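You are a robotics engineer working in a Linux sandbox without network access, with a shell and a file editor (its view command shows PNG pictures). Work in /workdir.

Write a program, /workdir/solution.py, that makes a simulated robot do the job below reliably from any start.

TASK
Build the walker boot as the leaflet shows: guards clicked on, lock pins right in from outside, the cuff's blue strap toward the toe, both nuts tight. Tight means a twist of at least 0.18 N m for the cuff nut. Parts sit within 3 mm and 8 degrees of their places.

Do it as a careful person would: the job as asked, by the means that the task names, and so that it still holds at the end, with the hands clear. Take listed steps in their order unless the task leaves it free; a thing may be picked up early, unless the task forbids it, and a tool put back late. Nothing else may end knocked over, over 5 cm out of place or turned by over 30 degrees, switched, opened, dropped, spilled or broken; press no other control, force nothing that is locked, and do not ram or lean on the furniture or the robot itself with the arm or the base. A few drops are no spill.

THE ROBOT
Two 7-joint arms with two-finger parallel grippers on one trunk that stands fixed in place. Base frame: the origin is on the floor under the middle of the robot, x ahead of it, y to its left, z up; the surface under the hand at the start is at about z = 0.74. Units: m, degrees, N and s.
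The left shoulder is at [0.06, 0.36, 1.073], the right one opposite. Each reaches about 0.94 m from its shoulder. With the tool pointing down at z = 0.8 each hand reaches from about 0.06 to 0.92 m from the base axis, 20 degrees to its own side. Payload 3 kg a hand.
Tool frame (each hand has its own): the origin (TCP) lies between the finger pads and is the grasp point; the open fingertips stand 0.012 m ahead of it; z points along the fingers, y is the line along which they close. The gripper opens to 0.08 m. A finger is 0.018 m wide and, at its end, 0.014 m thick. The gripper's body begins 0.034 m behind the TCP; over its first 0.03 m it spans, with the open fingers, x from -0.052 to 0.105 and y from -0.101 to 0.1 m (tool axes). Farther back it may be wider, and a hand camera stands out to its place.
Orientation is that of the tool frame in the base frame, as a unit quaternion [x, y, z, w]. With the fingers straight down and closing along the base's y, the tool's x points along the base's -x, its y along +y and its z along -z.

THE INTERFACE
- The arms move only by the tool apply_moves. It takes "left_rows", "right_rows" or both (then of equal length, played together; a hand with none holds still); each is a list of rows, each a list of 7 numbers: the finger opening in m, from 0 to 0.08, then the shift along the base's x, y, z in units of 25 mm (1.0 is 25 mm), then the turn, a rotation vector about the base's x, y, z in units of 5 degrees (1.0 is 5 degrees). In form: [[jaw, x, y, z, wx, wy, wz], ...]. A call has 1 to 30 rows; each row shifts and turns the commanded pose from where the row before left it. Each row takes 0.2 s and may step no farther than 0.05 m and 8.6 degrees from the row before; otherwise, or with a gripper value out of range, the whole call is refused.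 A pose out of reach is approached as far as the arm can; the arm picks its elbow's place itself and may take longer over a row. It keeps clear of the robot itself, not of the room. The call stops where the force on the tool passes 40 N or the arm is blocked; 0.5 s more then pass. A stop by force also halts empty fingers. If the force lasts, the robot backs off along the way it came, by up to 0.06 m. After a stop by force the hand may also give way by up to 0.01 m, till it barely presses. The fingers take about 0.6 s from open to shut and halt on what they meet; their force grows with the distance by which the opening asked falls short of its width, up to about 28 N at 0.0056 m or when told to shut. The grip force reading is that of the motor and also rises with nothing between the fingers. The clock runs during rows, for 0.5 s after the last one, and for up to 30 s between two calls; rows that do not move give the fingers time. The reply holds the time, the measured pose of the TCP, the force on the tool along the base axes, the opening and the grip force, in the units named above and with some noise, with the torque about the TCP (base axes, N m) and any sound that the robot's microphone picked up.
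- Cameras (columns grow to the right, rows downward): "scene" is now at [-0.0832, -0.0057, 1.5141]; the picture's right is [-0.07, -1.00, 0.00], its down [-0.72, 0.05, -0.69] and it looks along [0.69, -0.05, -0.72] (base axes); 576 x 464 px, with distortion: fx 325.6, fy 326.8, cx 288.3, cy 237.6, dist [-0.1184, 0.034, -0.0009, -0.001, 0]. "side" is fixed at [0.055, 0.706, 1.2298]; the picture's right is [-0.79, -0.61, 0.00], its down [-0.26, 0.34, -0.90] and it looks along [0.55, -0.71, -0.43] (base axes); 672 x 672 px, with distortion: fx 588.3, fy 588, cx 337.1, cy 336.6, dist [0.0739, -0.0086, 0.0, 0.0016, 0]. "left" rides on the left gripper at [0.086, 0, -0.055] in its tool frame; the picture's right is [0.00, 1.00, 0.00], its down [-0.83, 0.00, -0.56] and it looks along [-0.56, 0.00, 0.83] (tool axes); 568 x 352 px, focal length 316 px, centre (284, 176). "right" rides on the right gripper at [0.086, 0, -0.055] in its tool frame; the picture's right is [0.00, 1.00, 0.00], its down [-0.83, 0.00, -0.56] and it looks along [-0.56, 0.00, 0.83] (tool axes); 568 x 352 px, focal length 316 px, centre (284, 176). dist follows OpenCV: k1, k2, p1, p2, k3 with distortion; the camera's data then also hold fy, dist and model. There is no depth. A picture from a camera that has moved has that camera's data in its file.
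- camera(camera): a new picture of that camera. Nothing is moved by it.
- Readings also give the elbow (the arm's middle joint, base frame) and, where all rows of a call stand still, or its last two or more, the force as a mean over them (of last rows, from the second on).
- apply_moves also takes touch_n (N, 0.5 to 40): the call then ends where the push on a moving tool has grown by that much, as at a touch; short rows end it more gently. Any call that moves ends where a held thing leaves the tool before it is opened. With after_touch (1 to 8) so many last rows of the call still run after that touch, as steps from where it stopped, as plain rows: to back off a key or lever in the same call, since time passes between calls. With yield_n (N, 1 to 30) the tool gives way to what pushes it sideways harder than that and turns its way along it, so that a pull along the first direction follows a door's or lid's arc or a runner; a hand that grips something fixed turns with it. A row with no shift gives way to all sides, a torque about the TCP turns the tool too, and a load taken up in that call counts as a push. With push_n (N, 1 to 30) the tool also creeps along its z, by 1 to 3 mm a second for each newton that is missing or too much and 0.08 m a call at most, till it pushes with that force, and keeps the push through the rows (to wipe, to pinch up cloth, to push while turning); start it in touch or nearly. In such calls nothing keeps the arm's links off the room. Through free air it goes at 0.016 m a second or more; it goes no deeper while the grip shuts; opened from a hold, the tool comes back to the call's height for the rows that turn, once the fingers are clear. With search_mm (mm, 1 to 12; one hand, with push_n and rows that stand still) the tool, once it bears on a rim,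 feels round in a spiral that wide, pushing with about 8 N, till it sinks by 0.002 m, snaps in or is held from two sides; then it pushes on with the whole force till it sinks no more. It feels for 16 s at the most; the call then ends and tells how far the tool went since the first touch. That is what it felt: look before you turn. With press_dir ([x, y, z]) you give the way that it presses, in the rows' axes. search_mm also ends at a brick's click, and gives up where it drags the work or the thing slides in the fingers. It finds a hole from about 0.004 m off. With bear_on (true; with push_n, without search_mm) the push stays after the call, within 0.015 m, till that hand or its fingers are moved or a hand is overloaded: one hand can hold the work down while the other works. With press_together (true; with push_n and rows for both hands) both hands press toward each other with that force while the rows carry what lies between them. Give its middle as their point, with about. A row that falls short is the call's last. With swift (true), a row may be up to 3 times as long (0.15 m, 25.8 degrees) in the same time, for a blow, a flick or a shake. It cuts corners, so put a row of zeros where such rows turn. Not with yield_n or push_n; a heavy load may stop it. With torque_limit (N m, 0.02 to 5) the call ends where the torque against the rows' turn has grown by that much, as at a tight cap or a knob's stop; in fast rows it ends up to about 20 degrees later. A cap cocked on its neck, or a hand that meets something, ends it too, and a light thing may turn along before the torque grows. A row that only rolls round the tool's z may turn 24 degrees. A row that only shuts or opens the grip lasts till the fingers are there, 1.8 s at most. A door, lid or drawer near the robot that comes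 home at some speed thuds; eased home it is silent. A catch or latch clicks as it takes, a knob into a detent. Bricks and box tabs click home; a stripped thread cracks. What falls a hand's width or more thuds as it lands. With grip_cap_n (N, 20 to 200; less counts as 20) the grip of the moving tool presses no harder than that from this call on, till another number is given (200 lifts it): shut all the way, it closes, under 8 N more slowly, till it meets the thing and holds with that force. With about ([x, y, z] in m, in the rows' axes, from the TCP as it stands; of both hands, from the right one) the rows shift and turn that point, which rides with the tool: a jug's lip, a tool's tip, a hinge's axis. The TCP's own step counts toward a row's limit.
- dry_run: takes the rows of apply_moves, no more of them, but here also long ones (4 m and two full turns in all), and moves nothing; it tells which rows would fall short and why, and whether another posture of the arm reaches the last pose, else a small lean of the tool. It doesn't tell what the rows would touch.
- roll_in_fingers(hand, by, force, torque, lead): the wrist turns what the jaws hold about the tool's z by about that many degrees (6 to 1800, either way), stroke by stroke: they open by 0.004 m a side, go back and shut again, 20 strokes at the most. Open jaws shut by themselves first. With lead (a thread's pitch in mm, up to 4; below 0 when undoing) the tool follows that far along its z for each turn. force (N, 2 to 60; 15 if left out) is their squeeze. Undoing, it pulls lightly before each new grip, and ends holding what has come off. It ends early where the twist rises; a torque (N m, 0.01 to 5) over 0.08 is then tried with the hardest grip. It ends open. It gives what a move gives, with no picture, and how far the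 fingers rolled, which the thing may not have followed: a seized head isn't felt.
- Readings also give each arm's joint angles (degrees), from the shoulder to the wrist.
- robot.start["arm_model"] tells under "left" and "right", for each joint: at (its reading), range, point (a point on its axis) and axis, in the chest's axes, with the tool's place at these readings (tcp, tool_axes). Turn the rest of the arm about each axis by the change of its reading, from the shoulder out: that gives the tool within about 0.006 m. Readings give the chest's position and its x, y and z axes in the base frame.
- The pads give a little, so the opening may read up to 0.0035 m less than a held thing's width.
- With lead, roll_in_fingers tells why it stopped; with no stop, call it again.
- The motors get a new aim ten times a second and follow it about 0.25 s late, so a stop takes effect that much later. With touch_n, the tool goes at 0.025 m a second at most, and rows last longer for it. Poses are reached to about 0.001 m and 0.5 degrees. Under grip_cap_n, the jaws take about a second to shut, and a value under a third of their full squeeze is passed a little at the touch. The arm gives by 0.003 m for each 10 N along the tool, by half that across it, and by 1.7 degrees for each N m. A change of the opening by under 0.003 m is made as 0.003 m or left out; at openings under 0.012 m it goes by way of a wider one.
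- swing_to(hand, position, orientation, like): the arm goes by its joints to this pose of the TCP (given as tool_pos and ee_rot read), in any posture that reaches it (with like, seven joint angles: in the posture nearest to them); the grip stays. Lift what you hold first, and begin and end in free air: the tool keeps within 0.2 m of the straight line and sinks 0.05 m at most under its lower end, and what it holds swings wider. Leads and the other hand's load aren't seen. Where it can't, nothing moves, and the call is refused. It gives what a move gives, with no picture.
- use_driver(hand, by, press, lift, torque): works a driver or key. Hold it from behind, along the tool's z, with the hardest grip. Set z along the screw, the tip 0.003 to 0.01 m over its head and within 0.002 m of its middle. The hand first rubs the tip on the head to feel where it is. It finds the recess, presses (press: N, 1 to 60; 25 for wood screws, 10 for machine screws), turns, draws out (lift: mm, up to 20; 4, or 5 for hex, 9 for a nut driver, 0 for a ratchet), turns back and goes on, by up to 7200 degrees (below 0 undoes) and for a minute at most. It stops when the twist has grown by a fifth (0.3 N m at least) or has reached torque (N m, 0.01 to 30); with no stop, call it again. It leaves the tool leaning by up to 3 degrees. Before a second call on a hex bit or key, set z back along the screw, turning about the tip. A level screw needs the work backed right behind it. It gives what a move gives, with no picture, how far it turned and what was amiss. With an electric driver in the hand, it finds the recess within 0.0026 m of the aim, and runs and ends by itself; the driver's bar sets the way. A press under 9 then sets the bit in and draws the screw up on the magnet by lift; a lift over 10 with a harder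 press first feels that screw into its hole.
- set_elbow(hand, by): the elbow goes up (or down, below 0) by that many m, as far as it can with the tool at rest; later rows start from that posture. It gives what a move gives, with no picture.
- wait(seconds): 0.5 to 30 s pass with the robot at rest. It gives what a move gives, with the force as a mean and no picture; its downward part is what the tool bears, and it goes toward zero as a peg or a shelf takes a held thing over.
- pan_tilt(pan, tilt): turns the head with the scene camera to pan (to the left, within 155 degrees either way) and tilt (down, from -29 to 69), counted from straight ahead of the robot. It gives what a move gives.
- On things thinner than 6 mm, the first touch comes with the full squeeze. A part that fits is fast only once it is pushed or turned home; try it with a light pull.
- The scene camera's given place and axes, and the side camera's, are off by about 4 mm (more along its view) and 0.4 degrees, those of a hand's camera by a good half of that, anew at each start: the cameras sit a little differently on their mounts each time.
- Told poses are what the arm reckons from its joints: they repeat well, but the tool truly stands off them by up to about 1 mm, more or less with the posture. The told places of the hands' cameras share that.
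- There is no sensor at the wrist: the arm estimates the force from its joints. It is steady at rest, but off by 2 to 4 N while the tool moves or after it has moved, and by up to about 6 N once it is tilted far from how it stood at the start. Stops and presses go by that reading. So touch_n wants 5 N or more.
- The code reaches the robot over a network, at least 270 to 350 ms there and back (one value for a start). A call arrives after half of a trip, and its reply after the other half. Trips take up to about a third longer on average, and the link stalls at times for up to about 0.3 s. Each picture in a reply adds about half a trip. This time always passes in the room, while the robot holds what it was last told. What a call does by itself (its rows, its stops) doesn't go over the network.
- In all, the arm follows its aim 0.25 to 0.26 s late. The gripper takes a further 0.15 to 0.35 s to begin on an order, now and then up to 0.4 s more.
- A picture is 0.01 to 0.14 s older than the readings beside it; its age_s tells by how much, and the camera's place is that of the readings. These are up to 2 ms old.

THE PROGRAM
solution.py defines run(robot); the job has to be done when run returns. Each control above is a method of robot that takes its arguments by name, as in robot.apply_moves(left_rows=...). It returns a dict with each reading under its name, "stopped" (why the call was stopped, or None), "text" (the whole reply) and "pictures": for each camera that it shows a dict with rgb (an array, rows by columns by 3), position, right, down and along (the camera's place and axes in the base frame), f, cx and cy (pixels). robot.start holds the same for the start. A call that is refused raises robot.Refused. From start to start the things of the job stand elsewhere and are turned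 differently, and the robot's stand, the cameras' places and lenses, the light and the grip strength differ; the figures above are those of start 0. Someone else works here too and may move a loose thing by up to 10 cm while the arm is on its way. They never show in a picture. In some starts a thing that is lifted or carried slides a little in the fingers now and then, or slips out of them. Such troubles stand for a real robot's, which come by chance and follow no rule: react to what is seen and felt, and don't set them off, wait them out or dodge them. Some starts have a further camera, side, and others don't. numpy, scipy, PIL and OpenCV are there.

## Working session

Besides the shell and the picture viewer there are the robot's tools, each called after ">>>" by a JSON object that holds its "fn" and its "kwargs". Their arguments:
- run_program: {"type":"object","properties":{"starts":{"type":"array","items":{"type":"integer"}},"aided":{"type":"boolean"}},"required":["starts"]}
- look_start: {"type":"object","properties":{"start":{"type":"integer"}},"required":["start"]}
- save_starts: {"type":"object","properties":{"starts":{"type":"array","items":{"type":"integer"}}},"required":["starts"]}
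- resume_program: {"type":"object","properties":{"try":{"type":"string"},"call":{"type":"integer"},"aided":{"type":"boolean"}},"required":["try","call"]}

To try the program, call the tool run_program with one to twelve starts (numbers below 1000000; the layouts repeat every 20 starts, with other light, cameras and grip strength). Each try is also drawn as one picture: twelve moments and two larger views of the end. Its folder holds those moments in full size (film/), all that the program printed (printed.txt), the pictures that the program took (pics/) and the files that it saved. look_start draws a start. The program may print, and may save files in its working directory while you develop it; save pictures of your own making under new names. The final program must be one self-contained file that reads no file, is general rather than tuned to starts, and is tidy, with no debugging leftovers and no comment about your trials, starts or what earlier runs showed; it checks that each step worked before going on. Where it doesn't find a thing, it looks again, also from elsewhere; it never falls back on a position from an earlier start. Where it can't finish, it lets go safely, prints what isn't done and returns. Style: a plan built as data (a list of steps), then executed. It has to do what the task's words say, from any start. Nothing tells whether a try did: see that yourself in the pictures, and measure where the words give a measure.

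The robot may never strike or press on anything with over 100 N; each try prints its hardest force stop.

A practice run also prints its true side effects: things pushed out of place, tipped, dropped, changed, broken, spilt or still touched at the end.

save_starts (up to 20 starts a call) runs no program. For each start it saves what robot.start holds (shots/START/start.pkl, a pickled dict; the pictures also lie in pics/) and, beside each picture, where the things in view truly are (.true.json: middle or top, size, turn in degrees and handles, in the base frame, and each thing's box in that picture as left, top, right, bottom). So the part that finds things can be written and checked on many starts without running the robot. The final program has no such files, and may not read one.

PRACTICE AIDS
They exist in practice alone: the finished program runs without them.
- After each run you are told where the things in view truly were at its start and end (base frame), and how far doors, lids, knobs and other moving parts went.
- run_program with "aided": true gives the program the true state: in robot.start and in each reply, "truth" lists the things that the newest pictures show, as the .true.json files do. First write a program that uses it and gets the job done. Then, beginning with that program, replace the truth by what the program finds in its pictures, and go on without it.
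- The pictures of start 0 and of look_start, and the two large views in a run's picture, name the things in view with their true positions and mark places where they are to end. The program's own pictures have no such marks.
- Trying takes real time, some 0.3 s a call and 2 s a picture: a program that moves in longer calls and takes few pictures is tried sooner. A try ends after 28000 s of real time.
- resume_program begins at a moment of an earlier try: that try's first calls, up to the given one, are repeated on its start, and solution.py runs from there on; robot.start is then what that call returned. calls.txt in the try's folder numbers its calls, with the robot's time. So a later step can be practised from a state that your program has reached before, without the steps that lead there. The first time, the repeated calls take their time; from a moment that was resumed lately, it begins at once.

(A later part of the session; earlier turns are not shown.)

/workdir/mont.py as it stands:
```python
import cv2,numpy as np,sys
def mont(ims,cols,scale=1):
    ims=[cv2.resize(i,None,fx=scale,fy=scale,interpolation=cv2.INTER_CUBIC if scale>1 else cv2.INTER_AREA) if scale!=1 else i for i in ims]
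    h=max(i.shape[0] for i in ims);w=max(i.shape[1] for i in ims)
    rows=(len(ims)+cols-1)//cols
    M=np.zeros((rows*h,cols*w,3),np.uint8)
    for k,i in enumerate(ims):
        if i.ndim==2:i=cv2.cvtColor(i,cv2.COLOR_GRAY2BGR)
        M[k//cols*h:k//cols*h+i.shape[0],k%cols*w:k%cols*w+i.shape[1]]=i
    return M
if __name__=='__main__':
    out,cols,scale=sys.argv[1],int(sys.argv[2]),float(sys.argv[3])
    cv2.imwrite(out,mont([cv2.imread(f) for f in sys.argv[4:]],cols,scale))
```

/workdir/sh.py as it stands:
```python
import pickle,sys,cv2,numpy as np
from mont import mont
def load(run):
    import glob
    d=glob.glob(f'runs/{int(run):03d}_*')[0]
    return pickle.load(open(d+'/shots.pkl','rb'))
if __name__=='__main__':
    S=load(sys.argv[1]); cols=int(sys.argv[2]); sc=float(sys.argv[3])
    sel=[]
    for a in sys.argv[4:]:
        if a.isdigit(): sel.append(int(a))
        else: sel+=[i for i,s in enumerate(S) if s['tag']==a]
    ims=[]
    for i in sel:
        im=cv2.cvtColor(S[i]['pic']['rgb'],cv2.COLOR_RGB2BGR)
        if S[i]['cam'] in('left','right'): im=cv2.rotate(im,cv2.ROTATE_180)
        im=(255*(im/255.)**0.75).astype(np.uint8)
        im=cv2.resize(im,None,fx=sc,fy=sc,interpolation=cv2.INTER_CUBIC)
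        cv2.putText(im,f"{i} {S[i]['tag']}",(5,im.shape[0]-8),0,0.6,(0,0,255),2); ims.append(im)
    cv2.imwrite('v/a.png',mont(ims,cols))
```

View /workdir/v/a.png

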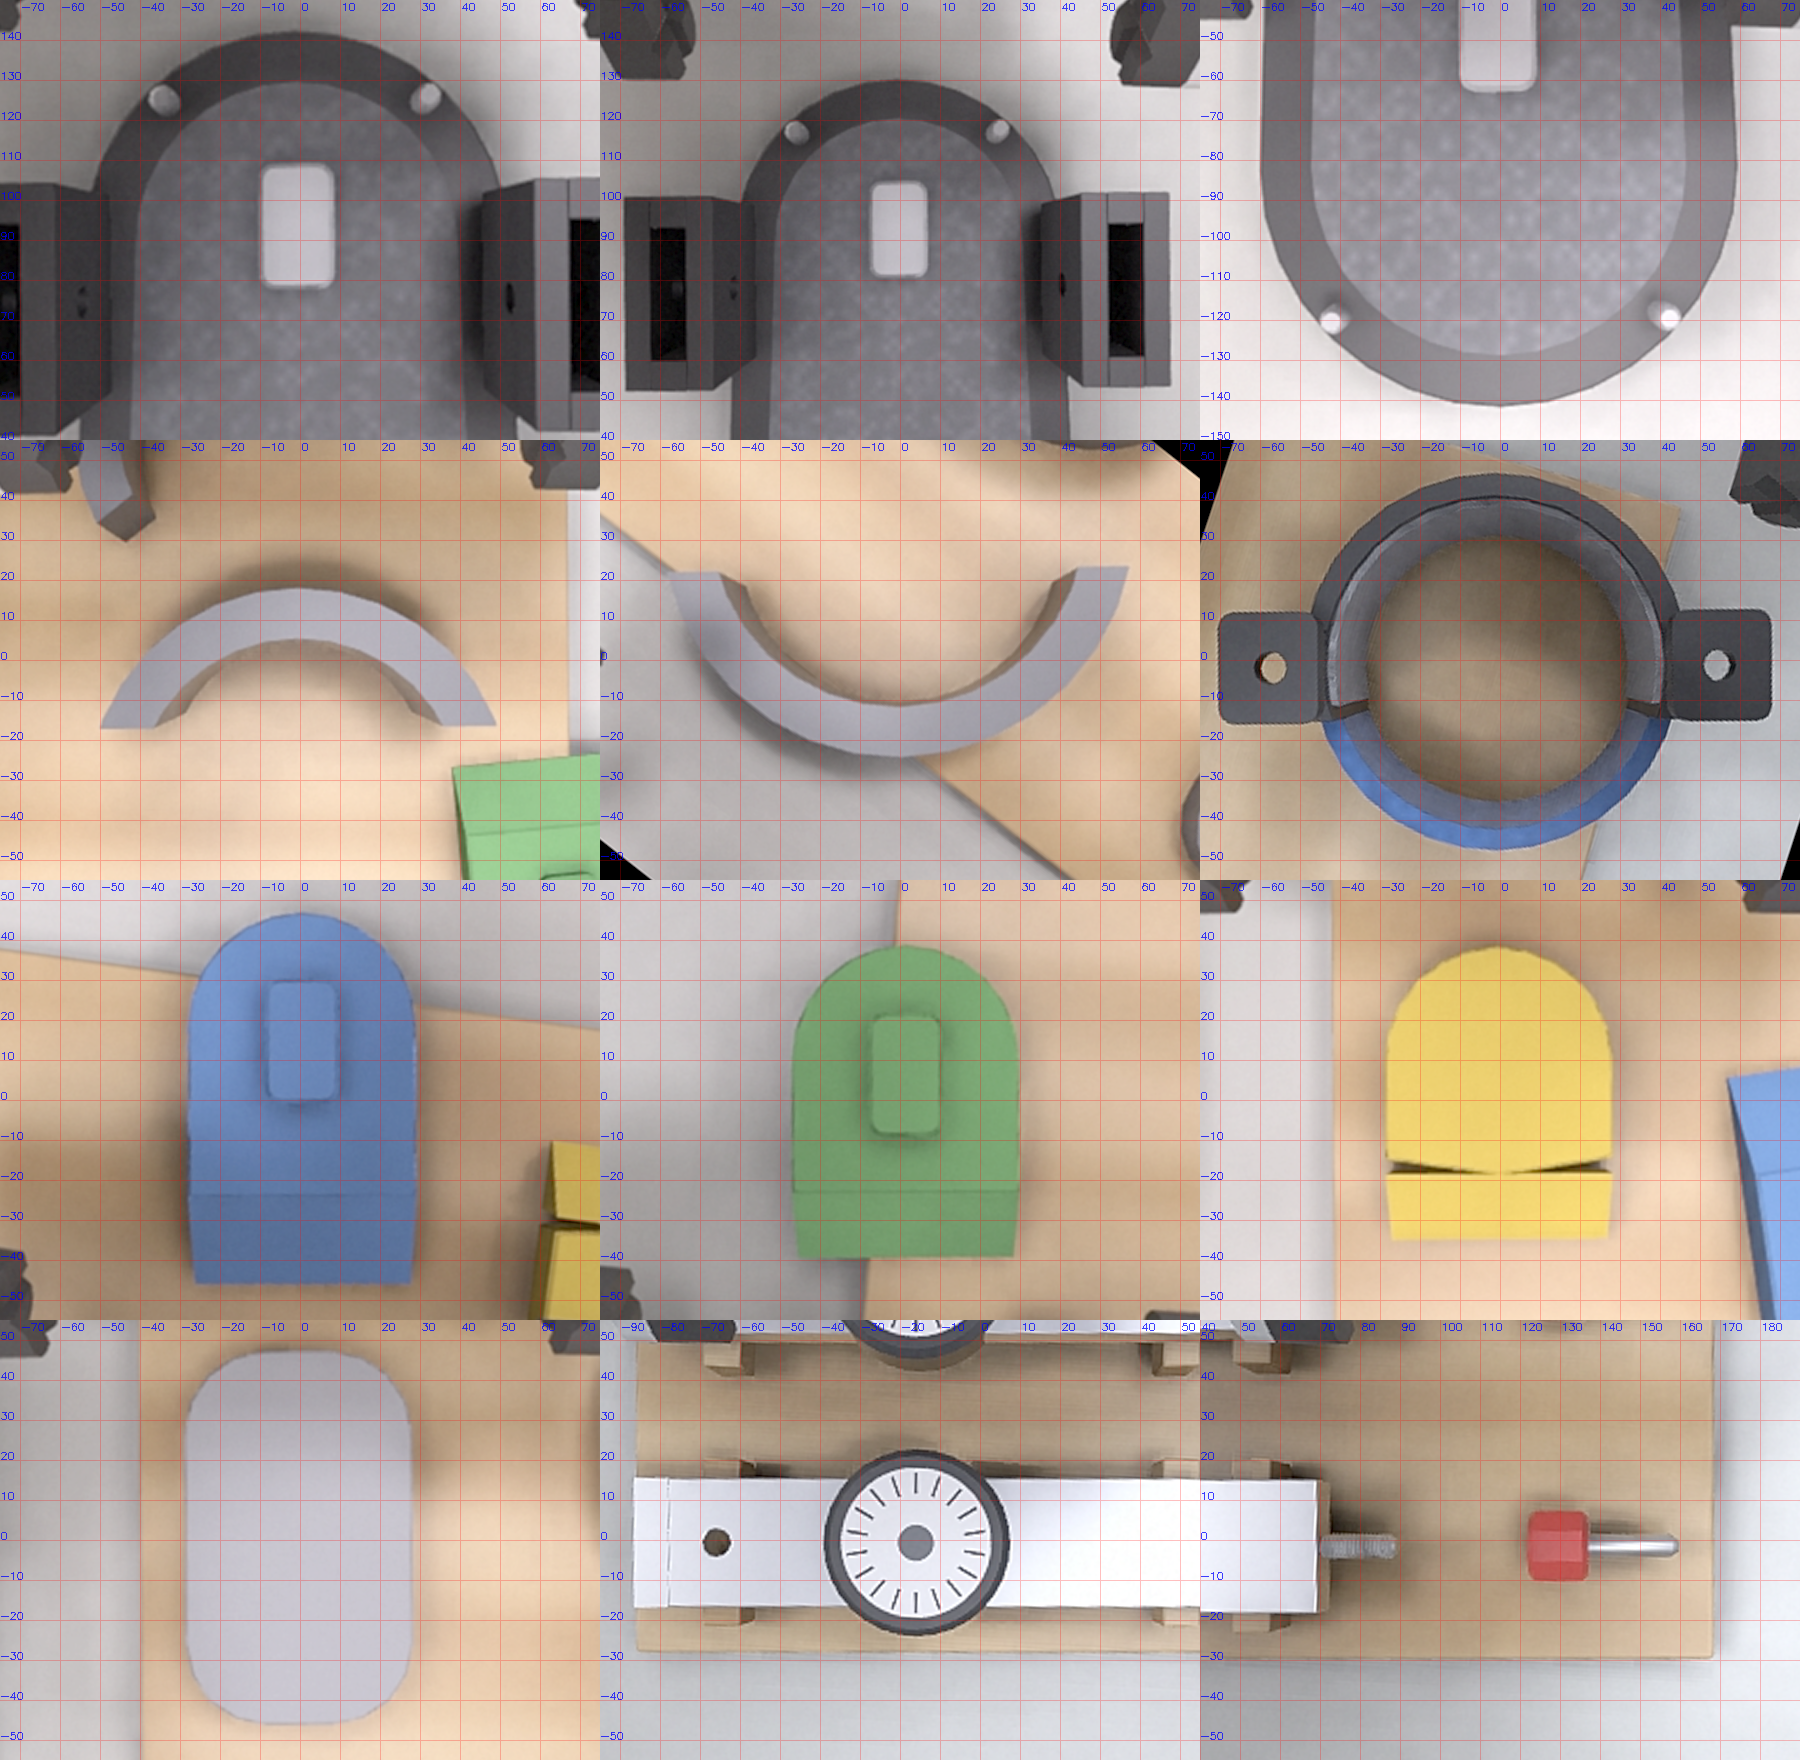

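```bash
cd /workdir; cat > chk.py <<'E'
import pickle,numpy as np,cv2
from scipy.spatial.transform import Rotation as Rot
from mont import mont
np.set_printoptions(precision=2,suppress=True,linewidth=200)
ims=[]
for s in range(20):
    d=pickle.load(open(f'shots/{s}/start.pkl','rb'))
    o=[]
    for h in('left','right'):
        p=d['pictures'][h]; R=np.array(d['arm_model'][h]['tool_axes']).T; R=np.array(d['chest axes']).T@R
        t=R.T@(p['position']-d[h+'_tool_pos'])*1000
        Rc=R.T@np.array([p['right'],p['down'],p['along']]).T
        o+=[t,Rot.from_matrix(Rc).as_euler('xyz',degrees=True)]
        if s<12 and h=='left': ims.append(cv2.cvtColor(p['rgb'][245:352,60:200],cv2.COLOR_RGB2BGR))
    print(s,*o)
cv2.imwrite('v/a.png',mont(ims,4,2))
E
python3 chk.py
```

```text
0 [ 84.51  -0.51 -55.23] [-34.22  -0.02  89.92] [ 85.38   0.04 -54.93] [-34.21  -0.03  89.9 ]
1 [ 84.58  -0.21 -55.33] [-34.22   0.03  89.91] [ 84.89   0.26 -54.92] [-34.24   0.04  89.9 ]
2 [ 84.32  -0.23 -55.17] [-34.26  -0.06  89.98] [ 84.99   0.13 -54.91] [-34.26  -0.07  89.98]
3 [ 84.63  -0.51 -55.35] [-34.22   0.04  89.96] [ 84.48  -0.07 -54.83] [-34.23   0.06  89.95]
4 [ 84.71  -0.07 -55.08] [-34.12   0.09  89.96] [ 84.6    0.36 -54.81] [-34.11   0.1   89.95]
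5 [ 84.39  -0.4  -55.12] [-34.27  -0.03  89.99] [ 84.9    0.09 -54.95] [-34.27  -0.03  90.01]
6 [ 84.36  -0.44 -55.41] [-34.2   -0.02  90.04] [ 84.76   0.4  -54.92] [-34.22  -0.03  90.03]
7 [ 84.39  -0.08 -55.52] [-34.25   0.05  89.97] [ 84.93   0.09 -54.7 ] [-34.24   0.06  89.97]
8 [ 84.91  -0.   -55.39] [-34.36  -0.01  90.  ] [ 84.7    0.09 -54.7 ] [-34.35  -0.02  90.  ]
9 [ 84.48  -0.28 -55.23] [-34.2   -0.08  90.01] [ 84.98   0.12 -54.87] [-34.18  -0.08  89.99]
10 [ 84.78  -0.29 -55.23] [-34.3   -0.1   90.09] [ 84.79   0.09 -54.91] [-34.31  -0.1   90.12]
11 [ 84.55  -0.14 -55.38] [-34.14   0.01  90.04] [ 84.8    0.19 -55.  ] [-34.15   0.02  90.03]
12 [ 84.62  -0.45 -55.37] [-34.15   0.02  89.96] [ 85.06   0.41 -55.06] [-34.13   0.02  89.94]
13 [ 84.58  -0.19 -55.43] [-34.28   0.06  90.03] [ 84.82   0.19 -54.97] [-34.3    0.05  90.02]
14 [ 84.77  -0.2  -55.15] [-34.18   0.01  89.9 ] [ 84.91   0.26 -54.68] [-34.2    0.02  89.9 ]
15 [ 84.7   -0.41 -55.3 ] [-34.24  -0.13  90.03] [ 84.55   0.3  -54.88] [-34.23  -0.12  90.03]
16 [ 84.54  -0.27 -55.23] [-34.25   0.03  90.  ] [ 85.12   0.16 -54.77] [-34.24   0.03  90.01]
17 [ 84.51  -0.23 -54.99] [-34.12   0.05  90.  ] [ 84.72   0.45 -54.67] [-34.1    0.05  90.01]
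18 [ 84.48   0.11 -55.33] [-34.2   -0.05  89.97] [ 84.92   0.36 -54.72] [-34.21  -0.06  89.98]
19 [ 84.31  -0.27 -55.03] [-34.24   0.01  89.92] [ 84.96  -0.11 -54.97] [-34.24  -0.    89.92]
```

View /workdir/v/a.png

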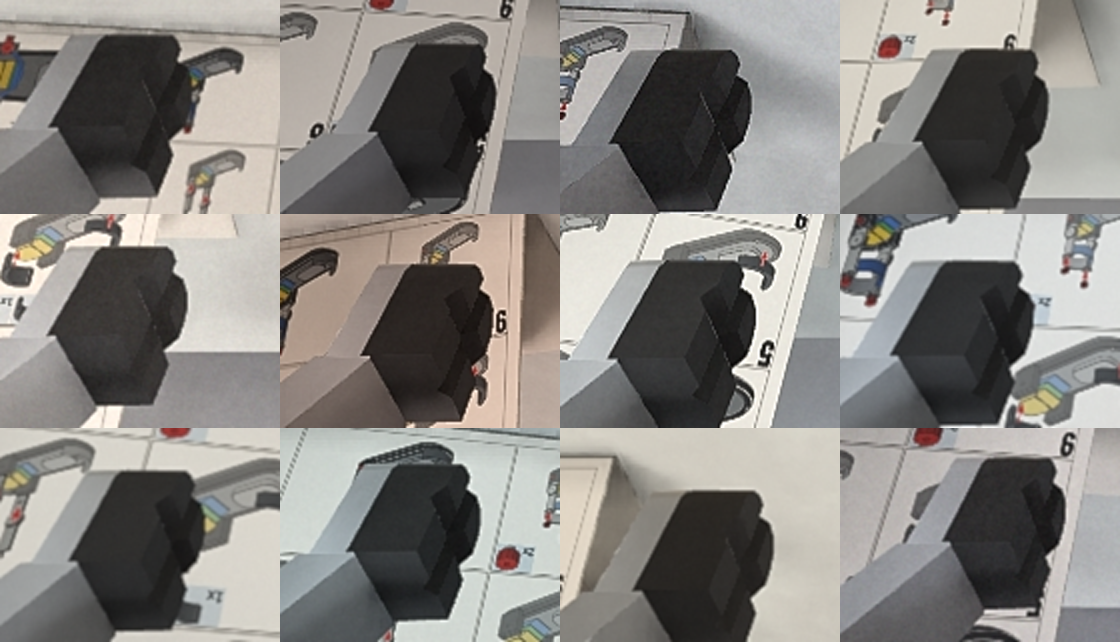

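```bash
mkdir -p /workdir/src; cd /workdir; cat > src/a_base.py <<'E'
"""Builds the walker boot with two arms.

Lengths are in mm and angles in degrees, except in the calls to the robot.
A pose is a 4 x 4 matrix. The frame of a part is the one it has in the finished
boot: x across the boot, y toward the heel, z up.
"""
from dataclasses import dataclass, field

import cv2
import numpy as np
from scipy.spatial.transform import Rotation

X, Y, Z = np.eye(3)


# ---------------------------------------------------------------- poses

def unit(v):
    v = np.asarray(v, float)
    return v / np.maximum(np.linalg.norm(v, axis=-1, keepdims=True), 1e-12)


def pose(rotation=None, position=(0, 0, 0)):
    T = np.eye(4)
    if rotation is not None:
        T[:3, :3] = rotation
    T[:3, 3] = position
    return T


def shift(x=0.0, y=0.0, z=0.0):
    return pose(None, (x, y, z))


def turn(axis, angle):
    return pose(Rotation.from_rotvec(unit(axis) * angle, degrees=True).as_matrix())


def frame(position, y_axis, z_axis):
    """The pose at `position` with the given z, and y as near the given one as can be."""
    z = unit(z_axis)
    x = unit(np.cross(y_axis, z))
    return pose(np.column_stack([x, np.cross(z, x), z]), position)


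def inv(T):
    return pose(T[:3, :3].T, -T[:3, :3].T @ T[:3, 3])


def apply(T, points):
    return np.asarray(points, float) @ T[:3, :3].T + T[:3, 3]


def twist(v):
    """The pose of a shift v[:3] and a rotation vector v[3:]."""
    return pose(Rotation.from_rotvec(v[3:], degrees=True).as_matrix(), v[:3])


def untwist(T):
    return np.r_[T[:3, 3], Rotation.from_matrix(T[:3, :3]).as_rotvec(degrees=True)]


def gap(A, B):
    """Distance and angle between two poses."""
    v = untwist(inv(A) @ B)
    return float(np.linalg.norm(v[:3])), float(np.linalg.norm(v[3:]))


def angle_between(a, b):
    return float(np.degrees(np.arccos(np.clip(unit(a) @ unit(b), -1, 1))))


def heading(v):
    return float(np.degrees(np.arctan2(v[1], v[0])))


def wrap(angle):
    return (angle + 180) % 360 - 180


def raised(T, height):
    return shift(z=height) @ T


E
cat > src/b_shape.py <<'E'
# ---------------------------------------------------------------- shapes

def arc(cx, cy, radius, start, end, pieces):
    a = np.radians(np.linspace(start, end, pieces + 1))
    return np.column_stack([cx + radius * np.cos(a), cy + radius * np.sin(a)])


def circle(cx, cy, radius, pieces=24):
    return arc(cx, cy, radius, 0, 360, pieces)[:-1]


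def rectangle(cx, cy, width, length, corner=0.0, pieces=4):
    points = []
    for k, (sx, sy) in enumerate([(1, 1), (-1, 1), (-1, -1), (1, -1)]):
        x, y = cx + sx * (width / 2 - corner), cy + sy * (length / 2 - corner)
        points.append(arc(x, y, corner, 90 * k, 90 * k + 90, pieces) if corner else [[x, y]])
    return np.vstack(points)


ALONG_X = frame((0, 0, 0), Z, X)  # outline in (y, z), drawn out along x


@dataclass
class Prism:
    """An anticlockwise outline drawn out from `low` to `high`; a flat one is a mark on a face."""
    outline: np.ndarray
    low: float
    high: float
    frame: np.ndarray = field(default_factory=pose)
    rims: str = "both"  # which of its rims show as edges: both, high, low or none

    def edges(self, step):
        """Points on the edges: place, direction, the two faces' normals, and whether it is a crease."""
        a, b = self.outline, np.roll(self.outline, -1, 0)
        length = np.linalg.norm(b - a, axis=1)
        along = np.column_stack([unit(b - a), np.zeros(len(a))])
        out = np.cross(along, Z)
        count = np.maximum(1, np.ceil(length / step - 0.013)).astype(int)
        side = np.repeat(np.arange(len(a)), count)
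        share = np.concatenate([(np.arange(n) + 0.5) / n for n in count])
        xy = a[side] + (b - a)[side] * share[:, None]
        rows = []
        for name, z, up in (("high", self.high, Z), ("low", self.low, -Z)):
            if self.rims in ("both", name):
                cap = np.tile(up, (len(xy), 1))
                rows.append((np.column_stack([xy, np.full(len(xy), z)]), along[side], cap,
                             out[side] if self.high > self.low else cap, np.ones(len(xy), bool)))
        if self.high > self.low:
            n = int(np.ceil((self.high - self.low) / step - 0.013))
            corner = np.repeat(np.arange(len(a)), n)
            z = np.tile(self.low + (self.high - self.low) * (np.arange(n) + 0.5) / n, len(a))
            before = np.roll(out, 1, 0)
            rows.append((np.column_stack([a[corner], z]), np.tile(Z, (len(z), 1)), before[corner],
                         out[corner], ((before * out).sum(1) < 0.6)[corner]))
        p, t, n1, n2, crease = (np.concatenate(c) for c in zip(*rows))
        R = self.frame[:3, :3].T
        return apply(self.frame, p), t @ R, n1 @ R, n2 @ R, crease

    def covers(self, xy):
        a, b = self.outline, np.roll(self.outline, -1, 0)
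        x, y = xy[:, :1], xy[:, 1:2]
        straddles = (a[:, 1] > y) != (b[:, 1] > y)
        rise = np.where(a[:, 1] == b[:, 1], 1.0, b[:, 1] - a[:, 1])
        return (straddles & (x < a[:, 0] + (y - a[:, 1]) * (b[:, 0] - a[:, 0]) / rise)).sum(1) % 2 == 1

    def hides(self, points, eye):
        """Which points this prism hides from the eye."""
        hidden = np.zeros(len(points), bool)
        if self.high <= self.low:
            return hidden
        back = inv(self.frame)
        p = apply(back, points)
        d = apply(back, eye) - p
        d[np.abs(d) < 1e-9] = 1e-9
        lo, hi = np.r_[self.outline.min(0), self.low], np.r_[self.outline.max(0), self.high]
        t0, t1 = (lo - p) / d, (hi - p) / d
        near = np.flatnonzero(np.maximum(np.minimum(t0, t1).max(1), 0) < np.minimum(np.maximum(t0, t1).min(1), 1))
        if not len(near):
            return hidden
        p, d = p[near], d[near]
        a, e = self.outline, np.roll(self.outline, -1, 0) - self.outline
        det = d[:, :1] * e[:, 1] - d[:, 1:2] * e[:, 0]
        det[np.abs(det) < 1e-12] = 1e-12
        wx, wy = a[:, 0] - p[:, :1], a[:, 1] - p[:, 1:2]
        t, s = (wx * e[:, 1] - wy * e[:, 0]) / det, (wx * d[:, 1:2] - wy * d[:, :1]) / det
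        z = p[:, 2:] + t * d[:, 2:]
        hit = ((t > 0) & (t < 1) & (s >= 0) & (s <= 1) & (z > self.low) & (z < self.high)).any(1)
        for level in (self.low, self.high):
            t = (level - p[:, 2]) / d[:, 2]
            hit |= (t > 0) & (t < 1) & self.covers(p[:, :2] + t[:, None] * d[:, :2])
        hidden[near] = hit
        return hidden


def mark(outline, level, facing=1, at=None):
    return Prism(outline, level, level, pose() if at is None else at, "high" if facing > 0 else "low")


class Shape:
    """A part as a set of prisms, with points along all its edges."""

    def __init__(self, prisms, step=2.5):
        self.prisms = prisms
        columns = zip(*(p.edges(step) for p in prisms))
        self.points, self.tangents, self.normal1, self.normal2, self.crease = map(np.concatenate, columns)
        self.middle = (self.points.min(0) + self.points.max(0)) / 2
        self.radius = np.linalg.norm(self.points - self.middle, axis=1).max()

    def hides(self, points, eye):
        hidden = np.zeros(len(points), bool)
        ray = unit(eye - points)
        if len(points) and np.linalg.norm(np.cross(self.middle - points, ray), axis=1).min() < self.radius:
            for prism in self.prisms:
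                hidden |= prism.hides(points, eye)
        return hidden

    def seen_from(self, eye):
        """Indices of the edge points that show from the eye."""
        ray = unit(eye - self.points)
        front1, front2 = (self.normal1 * ray).sum(1), (self.normal2 * ray).sum(1)
        shows = np.where(self.crease, np.maximum(front1, front2) > 0.12, (front1 > 0) != (front2 > 0))
        i = np.flatnonzero(shows)
        lifted = self.points[i] + 0.2 * unit(self.normal1[i] + self.normal2[i]) + 0.3 * ray[i]
        return i[~self.hides(lifted, eye)]


E
cat > models_p.py <<'E'
from core import *
def stadium(yh,rh,yt,rt,n=16):
    a=np.degrees(np.arcsin((rt-rh)/(yh-yt)))
    return np.vstack([arc(0,yh,rh,a,180-a,n),arc(0,yt,rt,180-a,360+a,n)])
def band(cy,ro,ri,cut,n=14):
    ao,ai=np.degrees(np.arcsin((cut-cy)/ro)),np.degrees(np.arcsin((cut-cy)/ri))
    return np.vstack([arc(0,cy,ro,ao,180-ao,n),arc(0,cy,ri,180-ai,ai,n)])
P0={}
def sole(p):
    g=lambda k:p[k]
    L=[Prism(stadium(g('yh'),g('rh'),g('yt'),g('rt')),g('zl'),g('top'),rims='high'),
       mark(stadium(g('yh2'),g('rh2'),g('yt2'),g('rt2')),g('top2'))]
    for y in('k1','k2'): L.append(Prism(rectangle(0,g(y),g('kw'),g('kl'),4,3),g('top'),g('kh'),rims='high'))
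    for s in(-1,1):
        L.append(Prism(rectangle(s*g('tx'),g('ty'),g('tw'),g('tl')),g('tz0'),66))
        L.append(mark(rectangle(s*g('sx'),g('ty'),g('sw'),g('sl')),66))
        for f in(-1,1): L.append(mark(circle(g('ty'),g('hz'),g('hr'),12),s*g('tx')+f*g('tw')/2,f,ALONG_X))
        for a,b in(('p1x','p1y'),('p2x','p2y')): L.append(Prism(circle(s*g(a),g(b),g('pr'),10),g('top'),g('ph'),rims='high'))
    return Shape(L)
P0['sole']=dict(yh=90,rh=51,yt=-82,rt=59,zl=12,top=26,yh2=90,rh2=39,yt2=-82,rt2=47,top2=26,k1=93,k2=-47,kw=18,kl=30,kh=30,tx=56.5,ty=77,tw=21,tl=48,tz0=14,sx=56.5,sw=9,sl=33,hz=46,hr=3.3,p1x=32,p1y=124,p2x=41,p2y=-118,pr=2.5,ph=32)
def wedge(p):
    g=lambda k:p[k]; w=g('w')
    L=[Prism(np.vstack([arc(0,g('y1')-w,w,0,180,16),[[-w,g('yr')],[w,g('yr')]]]),0,g('h')),
       Prism(np.array([[g('y0'),0],[g('yr'),0],[g('yr'),g('h')],[g('y0'),g('lip')]]),-w,w,ALONG_X)]
    if 'kh' in p: L.append(Prism(rectangle(0,0,g('kw'),g('kl'),4,3),g('h'),g('kh'),rims='high'))
    return Shape(L)
P0['long']=dict(w=28,y1=32,yr=-38,y0=-62,h=11,lip=.5,kw=18,kl=30,kh=15)
P0['mid']=dict(w=28,y1=32,yr=-29,y0=-47,h=11,lip=.5,kw=18,kl=30,kh=15)
P0['short']=dict(w=28,y1=32,yr=-24,y0=-42,h=11,lip=.5)
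def cush(p): return Shape([Prism(rectangle(0,0,p['w'],p['l'],p['r'],6),0,p['h'])])
P0['cush']=dict(w=56,l=92,r=20,h=11)
def guard(p): return Shape([Prism(band(0,p['ro'],p['ri'],p['cut']),0,p['h'])])
P0['hg']=dict(ro=51,ri=39,cut=17,h=40)
P0['tg']=dict(ro=59,ri=47,cut=13,h=26)
def upright(p):
    g=lambda k:p[k]
    L=[Prism(rectangle(0,0,g('t'),g('w')),0,g('len')),Prism(circle(0,0,g('sr'),12),g('len'),g('tip'),rims='high'),
       Prism(circle(0,g('dz'),g('dr'),32),-g('dt'),g('dt'),ALONG_X)]
    for f in(-1,1):
        L+=[mark(circle(0,g('dz'),g('fr'),32),f*8,f,ALONG_X),mark(circle(0,g('dz'),g('cr'),12),f*8,f,ALONG_X),mark(circle(0,g('hz'),g('hr'),12),f*g('t')/2,f,ALONG_X)]
    return Shape(L)
P0['up']=dict(t=8,w=32,len=160,sr=3,tip=178,dz=70,dr=23,dt=6.5,fr=18.5,cr=4.5,hz=20,hr=3.3)
def pin(p):
    g=lambda k:p[k]
    return Shape([Prism(arc(0,0,g('r'),22.5,382.5,8)[:-1],-g('h'),0,ALONG_X),Prism(circle(0,0,g('sr'),12),0,g('len'),ALONG_X,rims='high')],1.5)
P0['pin']=dict(r=9.5,h=15,sr=3,len=23)
def nut(p):
    g=lambda k:p[k]
    return Shape([Prism(circle(0,0,g('r'),24),g('z0'),g('h')),mark(circle(0,0,g('hr'),12),g('h')),Prism(circle(0,0,g('br'),12),0,g('z0'),rims='low')],1.5)
P0['nut']=dict(r=12.6,z0=7,h=19,hr=3.3,br=6)
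def ring(ro,ri,a0,a1,n): return np.vstack([arc(0,0,ro,a0,a1,n),arc(0,0,ri,a1,a0,n)])
def cuff(p):
    g=lambda k:p[k]
    L=[Prism(ring(g('ro'),g('ri'),-g('a'),180+g('a'),24),0,g('h')),Prism(ring(g('bo'),g('bi'),180+g('a'),360-g('a'),18),0,g('bh')),
       Prism(ring(g('ri'),g('li'),-g('la'),180+g('la'),24),g('l0'),g('l1'))]
    for s in(-1,1):
        L+=[Prism(rectangle(s*g('ex'),0,g('ew'),g('el'),g('er'),3),g('e0'),g('e1')),mark(circle(s*g('hx'),0,g('hr'),12),g('e1'))]
    return Shape(L)
P0['cuff']=dict(ro=49,ri=43.5,a=17,h=40,bo=50,bi=44,bh=32,li=41,la=15,l0=2,l1=38,ex=56.5,ew=25,el=28,er=5,e0=40,e1=45,hx=56,hr=3.6)
BUILD=dict(sole=sole,long=wedge,mid=wedge,short=wedge,cush=cush,hg=guard,tg=guard,up=upright,pin=pin,nut=nut,cuff=cuff)
E
cat > mkcore.sh <<'E'
cd /workdir; cat src/a_base.py src/b_shape.py > core.py
E
sh mkcore.sh
cat > geofit.py <<'E'
from models_p import *
import pickle,sys
from sh import load
from mont import mont
from scipy.ndimage import map_coordinates
np.set_printoptions(precision=2,suppress=True,linewidth=200)
FING=Shape([Prism(rectangle(0,s*54,30,34),-60,15) for s in(-1,1)]+[Prism(rectangle(0,s*62,34,40),-60,-6) for s in(-1,1)],50)
MOUNT=pose(np.array([[0,1,0],[-0.8272,0,-0.5619],[-0.5619,0,0.8272]]).T,(85,0,-55))
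class V:
    def __init__(s,sh):
        p=sh['pic']; s.cam=sh['cam']; s.T=frame(p['position']*1000,p['down'],p['along']); s.f=p['f']; s.c=np.array([p['cx']-.5,p['cy']-.5]); s.rgb=p['rgb']
        s.im=cv2.GaussianBlur(p['rgb'].astype(np.float32),(0,0),0.5)
def px(v,Q): return v.f*Q[:,:2]/Q[:,2:]+v.c
def samp(im,uv): return cv2.remap(im,uv[...,0].astype(np.float32),uv[...,1].astype(np.float32),cv2.INTER_CUBIC)
def match(v,C,shape,T,L,others=()):
    M=inv(C)@T; eye=inv(M)[:3,3]; i=shape.seen_from(eye); Q=apply(M,shape.points[i])
    ok=Q[:,2]>30; uv=px(v,Q); ok&=(uv>L+2).all(1)&(uv<np.array([568,352])-L-3).all(1)
    ok&=~FING.hides(apply(MOUNT,Q),MOUNT[:3,3])
    W=apply(C,Q)
    for sh,TT in others: ok&=~sh.hides(apply(inv(TT),W),apply(inv(TT),C[:3,3]))
    i,Q,uv=i[ok],Q[ok],uv[ok]
    if len(i)==0: return None
    t=px(v,Q+shape.tangents[i]@M[:3,:3].T*0.5)-uv; ok=np.linalg.norm(t,axis=1)>0.15*0.5*v.f/Q[:,2]; i,Q,uv,t=i[ok],Q[ok],uv[ok],unit(t[ok]); n=t[:,::-1]*[1,-1]
    k=np.arange(-L-1,L+1.01,0.5)
    prof=sum(samp(v.im,uv[:,None]+n[:,None]*k[None,:,None]+t[:,None]*o) for o in(-1.2,0,1.2))/3
    g=np.linalg.norm(prof[:,2:]-prof[:,:-2],axis=2); k=k[1:-1]
    pk=(g[:,1:-1]>=g[:,:-2])&(g[:,1:-1]>g[:,2:]); sc=np.where(pk,np.sqrt(g[:,1:-1])*np.exp(-0.5*(k[1:-1]/(L*0.8))**2),0)
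    j=sc.argmax(1)+1; r=np.arange(len(j)); a,b,c=g[r,j-1],g[r,j],g[r,j+1]
    d=k[j]+0.25*(a-c)/np.minimum(a-2*b+c,-1e-6); good=(sc.max(1)>0)&(b>5)
    return dict(i=i[good],n=n[good],uv=(uv+n*d[:,None])[good],w=np.minimum(b[good]/25,1),all=uv)
def overlay(v,C,items,sc=3,crop=None):
    im=cv2.resize(cv2.cvtColor((255*(v.rgb/255.)**.75).astype(np.uint8),cv2.COLOR_RGB2BGR),None,fx=sc,fy=sc,interpolation=cv2.INTER_CUBIC); U=[]
    for sh,T in items:
        m=match(v,C,sh,T,1)
        if m is None: continue
        for u in m['all']: cv2.circle(im,tuple(((u+.5)*sc-.5).round().astype(int)),1,(0,255,0),-1)
        U.append(m['all'])
    if crop and U:
        U=np.vstack(U)*sc; a=np.maximum(U.min(0)-15,0).astype(int); b=(U.max(0)+15).astype(int); im=im[a[1]:b[1],a[0]:b[0]]
    return im[::-1,::-1]
def fit(views,objs,E,params,free,sched,freeE=True,others={}):
    # objs: list of [name,T,dofs, viewidx]
    for L in sched:
        shapes={n:BUILD[n](params[n]) for n in set(o[0] for o in objs)}
        ms=[]
        for oi,o in enumerate(objs):
            for vi in o[3]:
                v=views[vi]; m=match(v,v.T@E[v.cam],shapes[o[0]],o[1],L,[(shapes[q[0]],q[1]) for q in objs if q is not o])
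                if m is not None and len(m['i']): ms.append((oi,vi,m))
        cams=sorted(E) if freeE else []
        def unpack(x):
            k=0; E2=dict(E); Ts=[]; P={n:dict(params[n]) for n in params}
            for c in cams: E2[c]=E[c]@twist(x[k:k+6]); k+=6
            for o in objs:
                d=np.zeros(6); d[o[2]]=x[k:k+len(o[2])]; k+=len(o[2]); Ts.append(o[1]@twist(d))
            for n,q in free: P[n][q]+=x[k]; k+=1
            return E2,Ts,P
        N=6*len(cams)+sum(len(o[2]) for o in objs)+len(free)
        def res(x,rebuild=None):
            E2,Ts,P=unpack(x); sh=dict(shapes)
            if rebuild:
                sh[rebuild]=BUILD[rebuild](P[rebuild])
                if len(sh[rebuild].points)!=len(shapes[rebuild].points): sh=shapes
            return np.concatenate([((px(views[vi],apply(inv(views[vi].T@E2[views[vi].cam])@Ts[oi],sh[objs[oi][0]].points[m['i']]))-m['uv'])*m['n']).sum(1) for oi,vi,m in ms])
        r=res(np.zeros(N)); J=np.zeros((len(r),N)); nf=N-len(free)
        for k in range(N):
            x=np.zeros(N); x[k]=1e-4; J[:,k]=(res(x,free[k-nf][0] if k>=nf else None)-r)/1e-4
        w0=np.concatenate([m['w'] for _,_,m in ms]); x=np.zeros(N)
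        for it in range(6):
            e=r+J@x; w=w0/(1+(e/max(0.5,L/4))**2)**2; x=-np.linalg.solve(J.T@(J*w[:,None])+np.eye(N)*1.0,J.T@(w*r))
        E2,Ts,P=unpack(x); E.update(E2); params.update(P)
        for o,T in zip(objs,Ts): o[1]=T
    print('n',len(r),'mad',np.median(np.abs(e)),'inl',np.mean(np.abs(e)<1))
    return ms,e
def at(x,y,z,yaw,off=(0,0,0)): return shift(x*1000,y*1000,z)@turn(Z,yaw)@shift(*off)
def show(T): return np.r_[T[:3,3],Rotation.from_matrix(T[:3,:3]).as_euler('xyz',degrees=True)]
E
cat > g1.py <<'E'
from geofit import *
views=[V(s) for s in load(3)]
params={k:dict(v) for k,v in P0.items()}; E={'right':np.eye(4)}
objs=[['sole',at(.467,-.083,740,-89),[0,1,2,3,4,5],list(range(16))]]
fit(views,objs,E,params,[],[8,8,6,6,4])
free=[('sole',k) for k in P0['sole'] if k not in('yh','zl')]
ms,e=fit(views,objs,E,params,free,[6,5,4,4,3,3,2,2,2])
print(untwist(E['right']),show(objs[0][1]),{k:round(float(v),2) for k,v in params['sole'].items()})
k=0
for oi,vi,m in ms: print(vi,round(np.median(np.abs(e[k:k+len(m['i'])])),2),end='; '); k+=len(m['i'])
sh=sole(params['sole'])
cv2.imwrite('v/a.png',mont([overlay(views[i],views[i].T@E['right'],[(sh,objs[0][1])],2,1) for i in(7,8,13,14)],2))
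pickle.dump((params,E),open('g1.pkl','wb'))
E
time python3 g1.py
```

```text
n 10648 mad 0.6870994395355915 inl 0.6568369646882044
n 10557 mad 0.27185130556599124 inl 0.942502604906697
[-0.29 -1.16  3.31 -0.07 -0.13  0.37] [465.7  -82.83 739.79   0.02   0.01 -88.79] {'yh': 90.0, 'rh': 51.74, 'yt': -81.9, 'rt': 58.03, 'zl': 12.0, 'top': 27.04, 'yh2': 89.86, 'rh2': 39.01, 'yt2': -81.87, 'rt2': 45.12, 'top2': 28.31, 'k1': 93.94, 'k2': -48.92, 'kw': 17.98, 'kl': 29.96, 'kh': 30.59, 'tx': 55.86, 'ty': 77.93, 'tw': 21.44, 'tl': 47.51, 'tz0': 18.65, 'sx': 55.9, 'sw': 8.62, 'sl': 32.47, 'hz': 49.91, 'hr': 3.17, 'p1x': 30.92, 'p1y': 124.22, 'p2x': 38.72, 'p2y': -117.32, 'pr': 2.5, 'ph': 35.53}
0 0.54; 1 0.14; 2 0.26; 3 0.21; 4 0.16; 5 0.15; 6 0.45; 7 0.13; 8 0.46; 9 0.59; 10 0.22; 11 0.29; 12 0.18; 13 0.41; 14 0.26; 15 0.22; 
real	0m3.473s
user	0m4.279s
sys	0m0.259s
```

View /workdir/v/a.png

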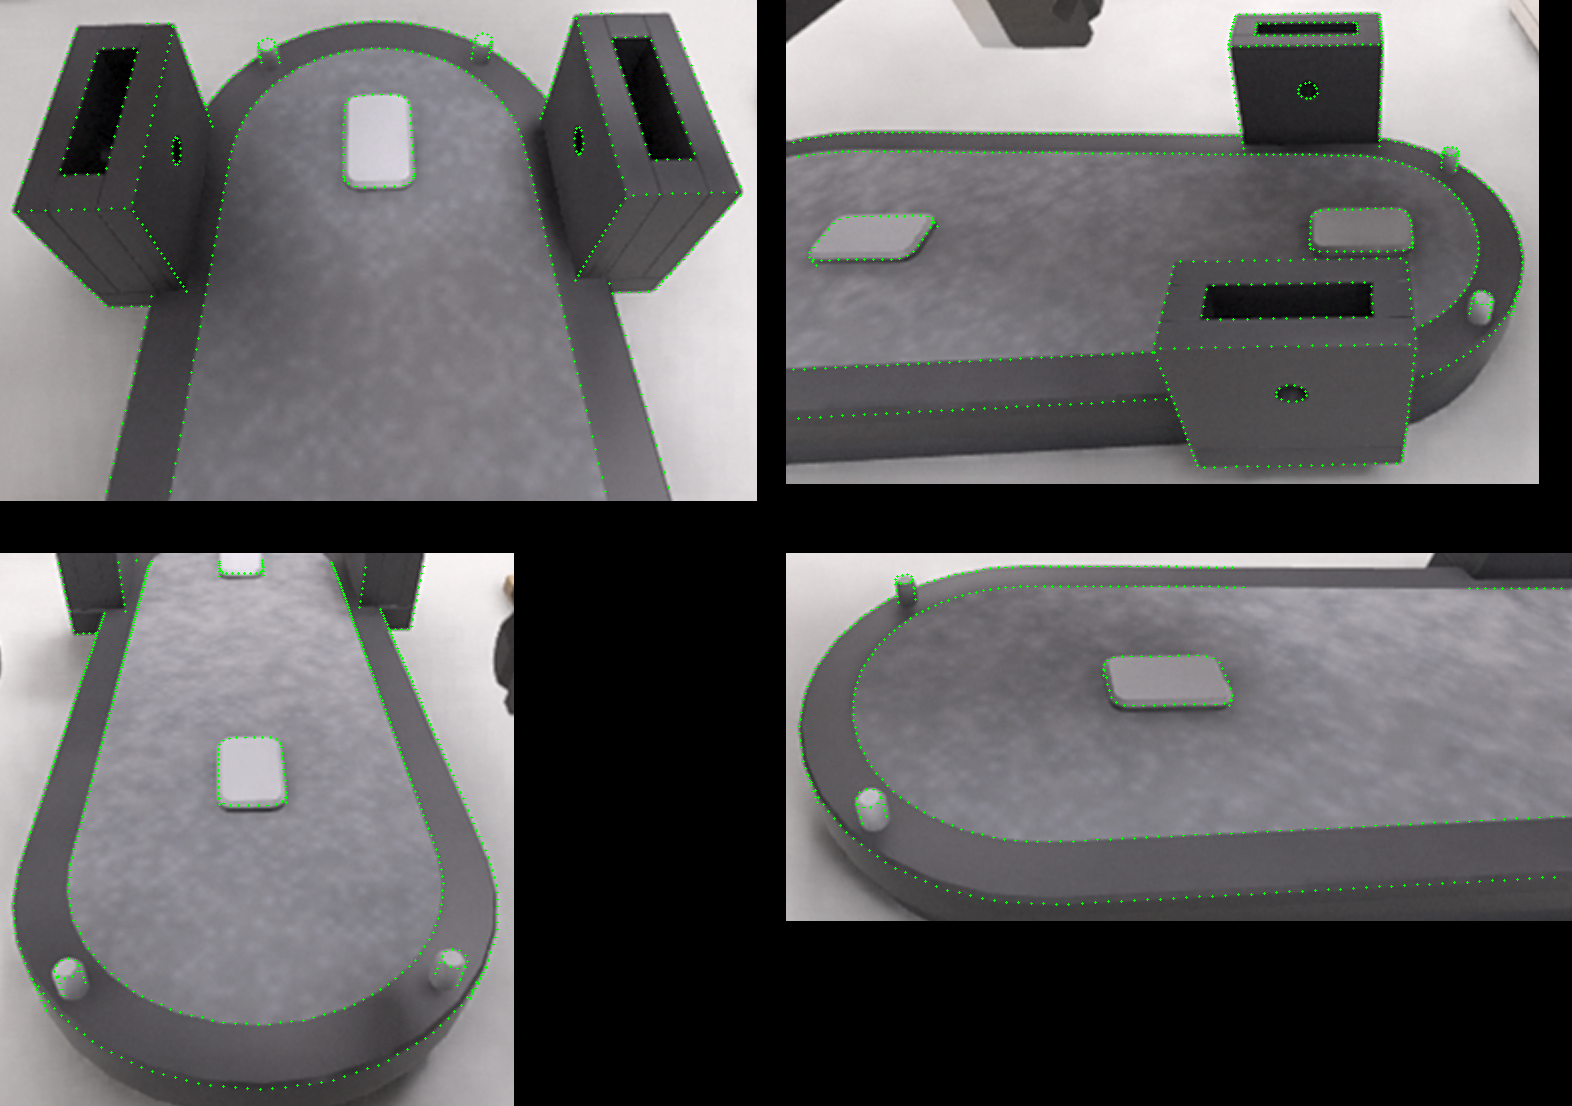

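```bash
cd /workdir; cat > g2.py <<'E'
from geofit import *
params,E=pickle.load(open('g1.pkl','rb'))
S=load(4); views=[V(s) for s in S]
A=[0,1,2,3,4,5]
objs=[['long',at(.36,-.349,748,98,(0,15,0)),[0,1,5],[0,1,2,4,5,7,8,9]],['mid',at(.419,-.473,748,95,(0,7.5,0)),[0,1,5],[4,5,6,7,1,16,17]],['short',at(.398,-.255,748,-90,(0,5,0)),[0,1,5],[8,9,10,11,0]],
['cush',at(.53,-.253,748,-90),[0,1,5],[12,13,14,15]],['hg',at(.491,-.393,748,-90,(0,-34,0)),[0,1,5],[16,17,18,19,21,23]],['tg',at(.581,-.369,748,128+180,(0,-36,0)),[0,1,5],[20,21,22,23,17,19]]]
fit(views,objs,E,params,[],[8,6,4],False)
free=[(n,k) for n in('long','mid','short','cush','hg','tg') for k in P0[n]]
fit(views,objs,E,params,free,[6,5,4,4,3,3,2,2,2],False)
for o in objs: print(o[0],show(o[1]),{k:round(float(v),2) for k,v in params[o[0]].items()})
ims=[overlay(views[i],views[i].T@E['right'],[(BUILD[objs[j][0]](params[objs[j][0]]),objs[j][1])],2,1) for j,i in((0,1),(1,5),(2,9),(3,13),(4,17),(5,21))]
views=[V(s) for s in load(3)]; E['left']=np.eye(4)
lay=turn(Y,90)
objs=[['up',at(.343,.325,764,-87,(-89,0,0))@lay,A,list(range(40,48))],['up',at(.411,.329,764,-87,(-89,0,0))@lay,A,list(range(40,48))],
['pin',at(.35,.186,757,-87,(-4,0,0)),[0,1,2,5],list(range(44,52))],['pin',at(.418,.189,757,-87,(-4,0,0)),[0,1,2,5],list(range(44,52))],
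['nut',at(.497,.222,748,0),[0,1],list(range(48,53))],['nut',at(.552,.225,748,0),[0,1],list(range(48,53))],['cuff',at(.535,.367,748,18),[0,1,5],[52,53,54,55]]]
E2={'left':np.eye(4)}
fit(views,objs,E2,params,[],[10,8,8,6,4])
free=[(n,k) for n in('up','pin','nut','cuff') for k in P0[n]]
fit(views,objs,E2,params,free,[6,5,4,4,3,3,2,2,2])
print(untwist(E2['left']))
for o in objs: print(o[0],show(o[1]),{k:round(float(v),2) for k,v in params[o[0]].items()})
ims+=[overlay(views[i],views[i].T@E2['left'],[(BUILD[objs[j][0]](params[objs[j][0]]),objs[j][1])],s,1) for j,i,s in((0,42,2),(2,46,5),(4,50,5),(6,53,2),(6,54,2),(6,55,2))]
cv2.imwrite('v/a.png',mont(ims,3))
E.update(E2);pickle.dump((params,E),open('g2.pkl','wb'))
E
time python3 g2.py
```

```text
n 6721 mad 0.5888447924027351 inl 0.7010861478946585
n 6601 mad 0.25136470227920377 inl 0.9316770186335404
long [ 345.19 -350.84  748.      0.      0.     97.76] {'w': 28.11, 'y1': 32.3, 'yr': -36.73, 'y0': -61.66, 'h': 10.06, 'lip': 1.26, 'kw': 18.07, 'kl': 29.07, 'kh': 12.94}
mid [ 412.01 -473.05  748.      0.      0.     94.85] {'w': 28.05, 'y1': 32.23, 'yr': -27.87, 'y0': -47.0, 'h': 10.09, 'lip': 1.09, 'kw': 16.27, 'kl': 28.7, 'kh': 12.19}
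short [ 402.85 -254.99  748.      0.      0.    -89.99] {'w': 28.08, 'y1': 31.96, 'yr': -23.83, 'y0': -42.07, 'h': 9.99, 'lip': 1.14}
cush [ 529.96 -253.28  748.      0.      0.    -90.06] {'w': 56.36, 'l': 91.88, 'r': 20.49, 'h': 9.64}
hg [ 455.85 -393.06  748.      0.      0.    -90.15] {'ro': 51.84, 'ri': 39.7, 'cut': 17.93, 'h': 39.75}
tg [ 553.47 -390.81  748.      0.      0.    -51.69] {'ro': 57.78, 'ri': 45.64, 'cut': 11.72, 'h': 25.68}
n 9077 mad 0.5835637383753672 inl 0.6828247218243914
n 9016 mad 0.2977920416761083 inl 0.8972937000887311
[ 1.17  0.04  1.61 -0.11  0.04  0.22]
up [ 338.5   413.29  764.37 -177.06   89.83   95.68] {'t': 7.57, 'w': 31.6, 'len': 158.49, 'sr': 2.95, 'tip': 175.2, 'dz': 70.75, 'dr': 22.92, 'dt': 5.79, 'fr': 18.1, 'cr': 4.4, 'hz': 20.82, 'hr': 3.53}
up [406.02 416.47 764.41 178.26  89.79  91.08] {'t': 7.57, 'w': 31.6, 'len': 158.49, 'sr': 2.95, 'tip': 175.2, 'dz': 70.75, 'dr': 22.92, 'dt': 5.79, 'fr': 18.1, 'cr': 4.4, 'hz': 20.82, 'hr': 3.53}
pin [349.2  191.19 756.31   0.     0.   -87.21] {'r': 9.6, 'h': 12.51, 'sr': 2.9, 'len': 22.54}
pin [417.01 194.29 756.44   0.     0.   -87.  ] {'r': 9.6, 'h': 12.51, 'sr': 2.9, 'len': 22.54}
nut [496.57 221.75 748.     0.     0.     0.  ] {'r': 12.46, 'z0': 6.92, 'h': 18.51, 'hr': 3.44, 'br': 6.74}
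nut [551.38 224.28 748.     0.     0.     0.  ] {'r': 12.46, 'z0': 6.92, 'h': 18.51, 'hr': 3.44, 'br': 6.74}
cuff [534.6  366.73 748.     0.     0.    18.11] {'ro': 49.82, 'ri': 43.97, 'a': 18.76, 'h': 39.25, 'bo': 49.79, 'bi': 43.94, 'bh': 31.17, 'li': 41.92, 'la': 13.95, 'l0': 1.84, 'l1': 37.21, 'ex': 56.38, 'ew': 24.73, 'el': 27.77, 'er': 3.68, 'e0': 39.55, 'e1': 44.3, 'hx': 55.82, 'hr': 4.0}
real	0m6.139s
user	0m8.878s
sys	0m0.317s
```

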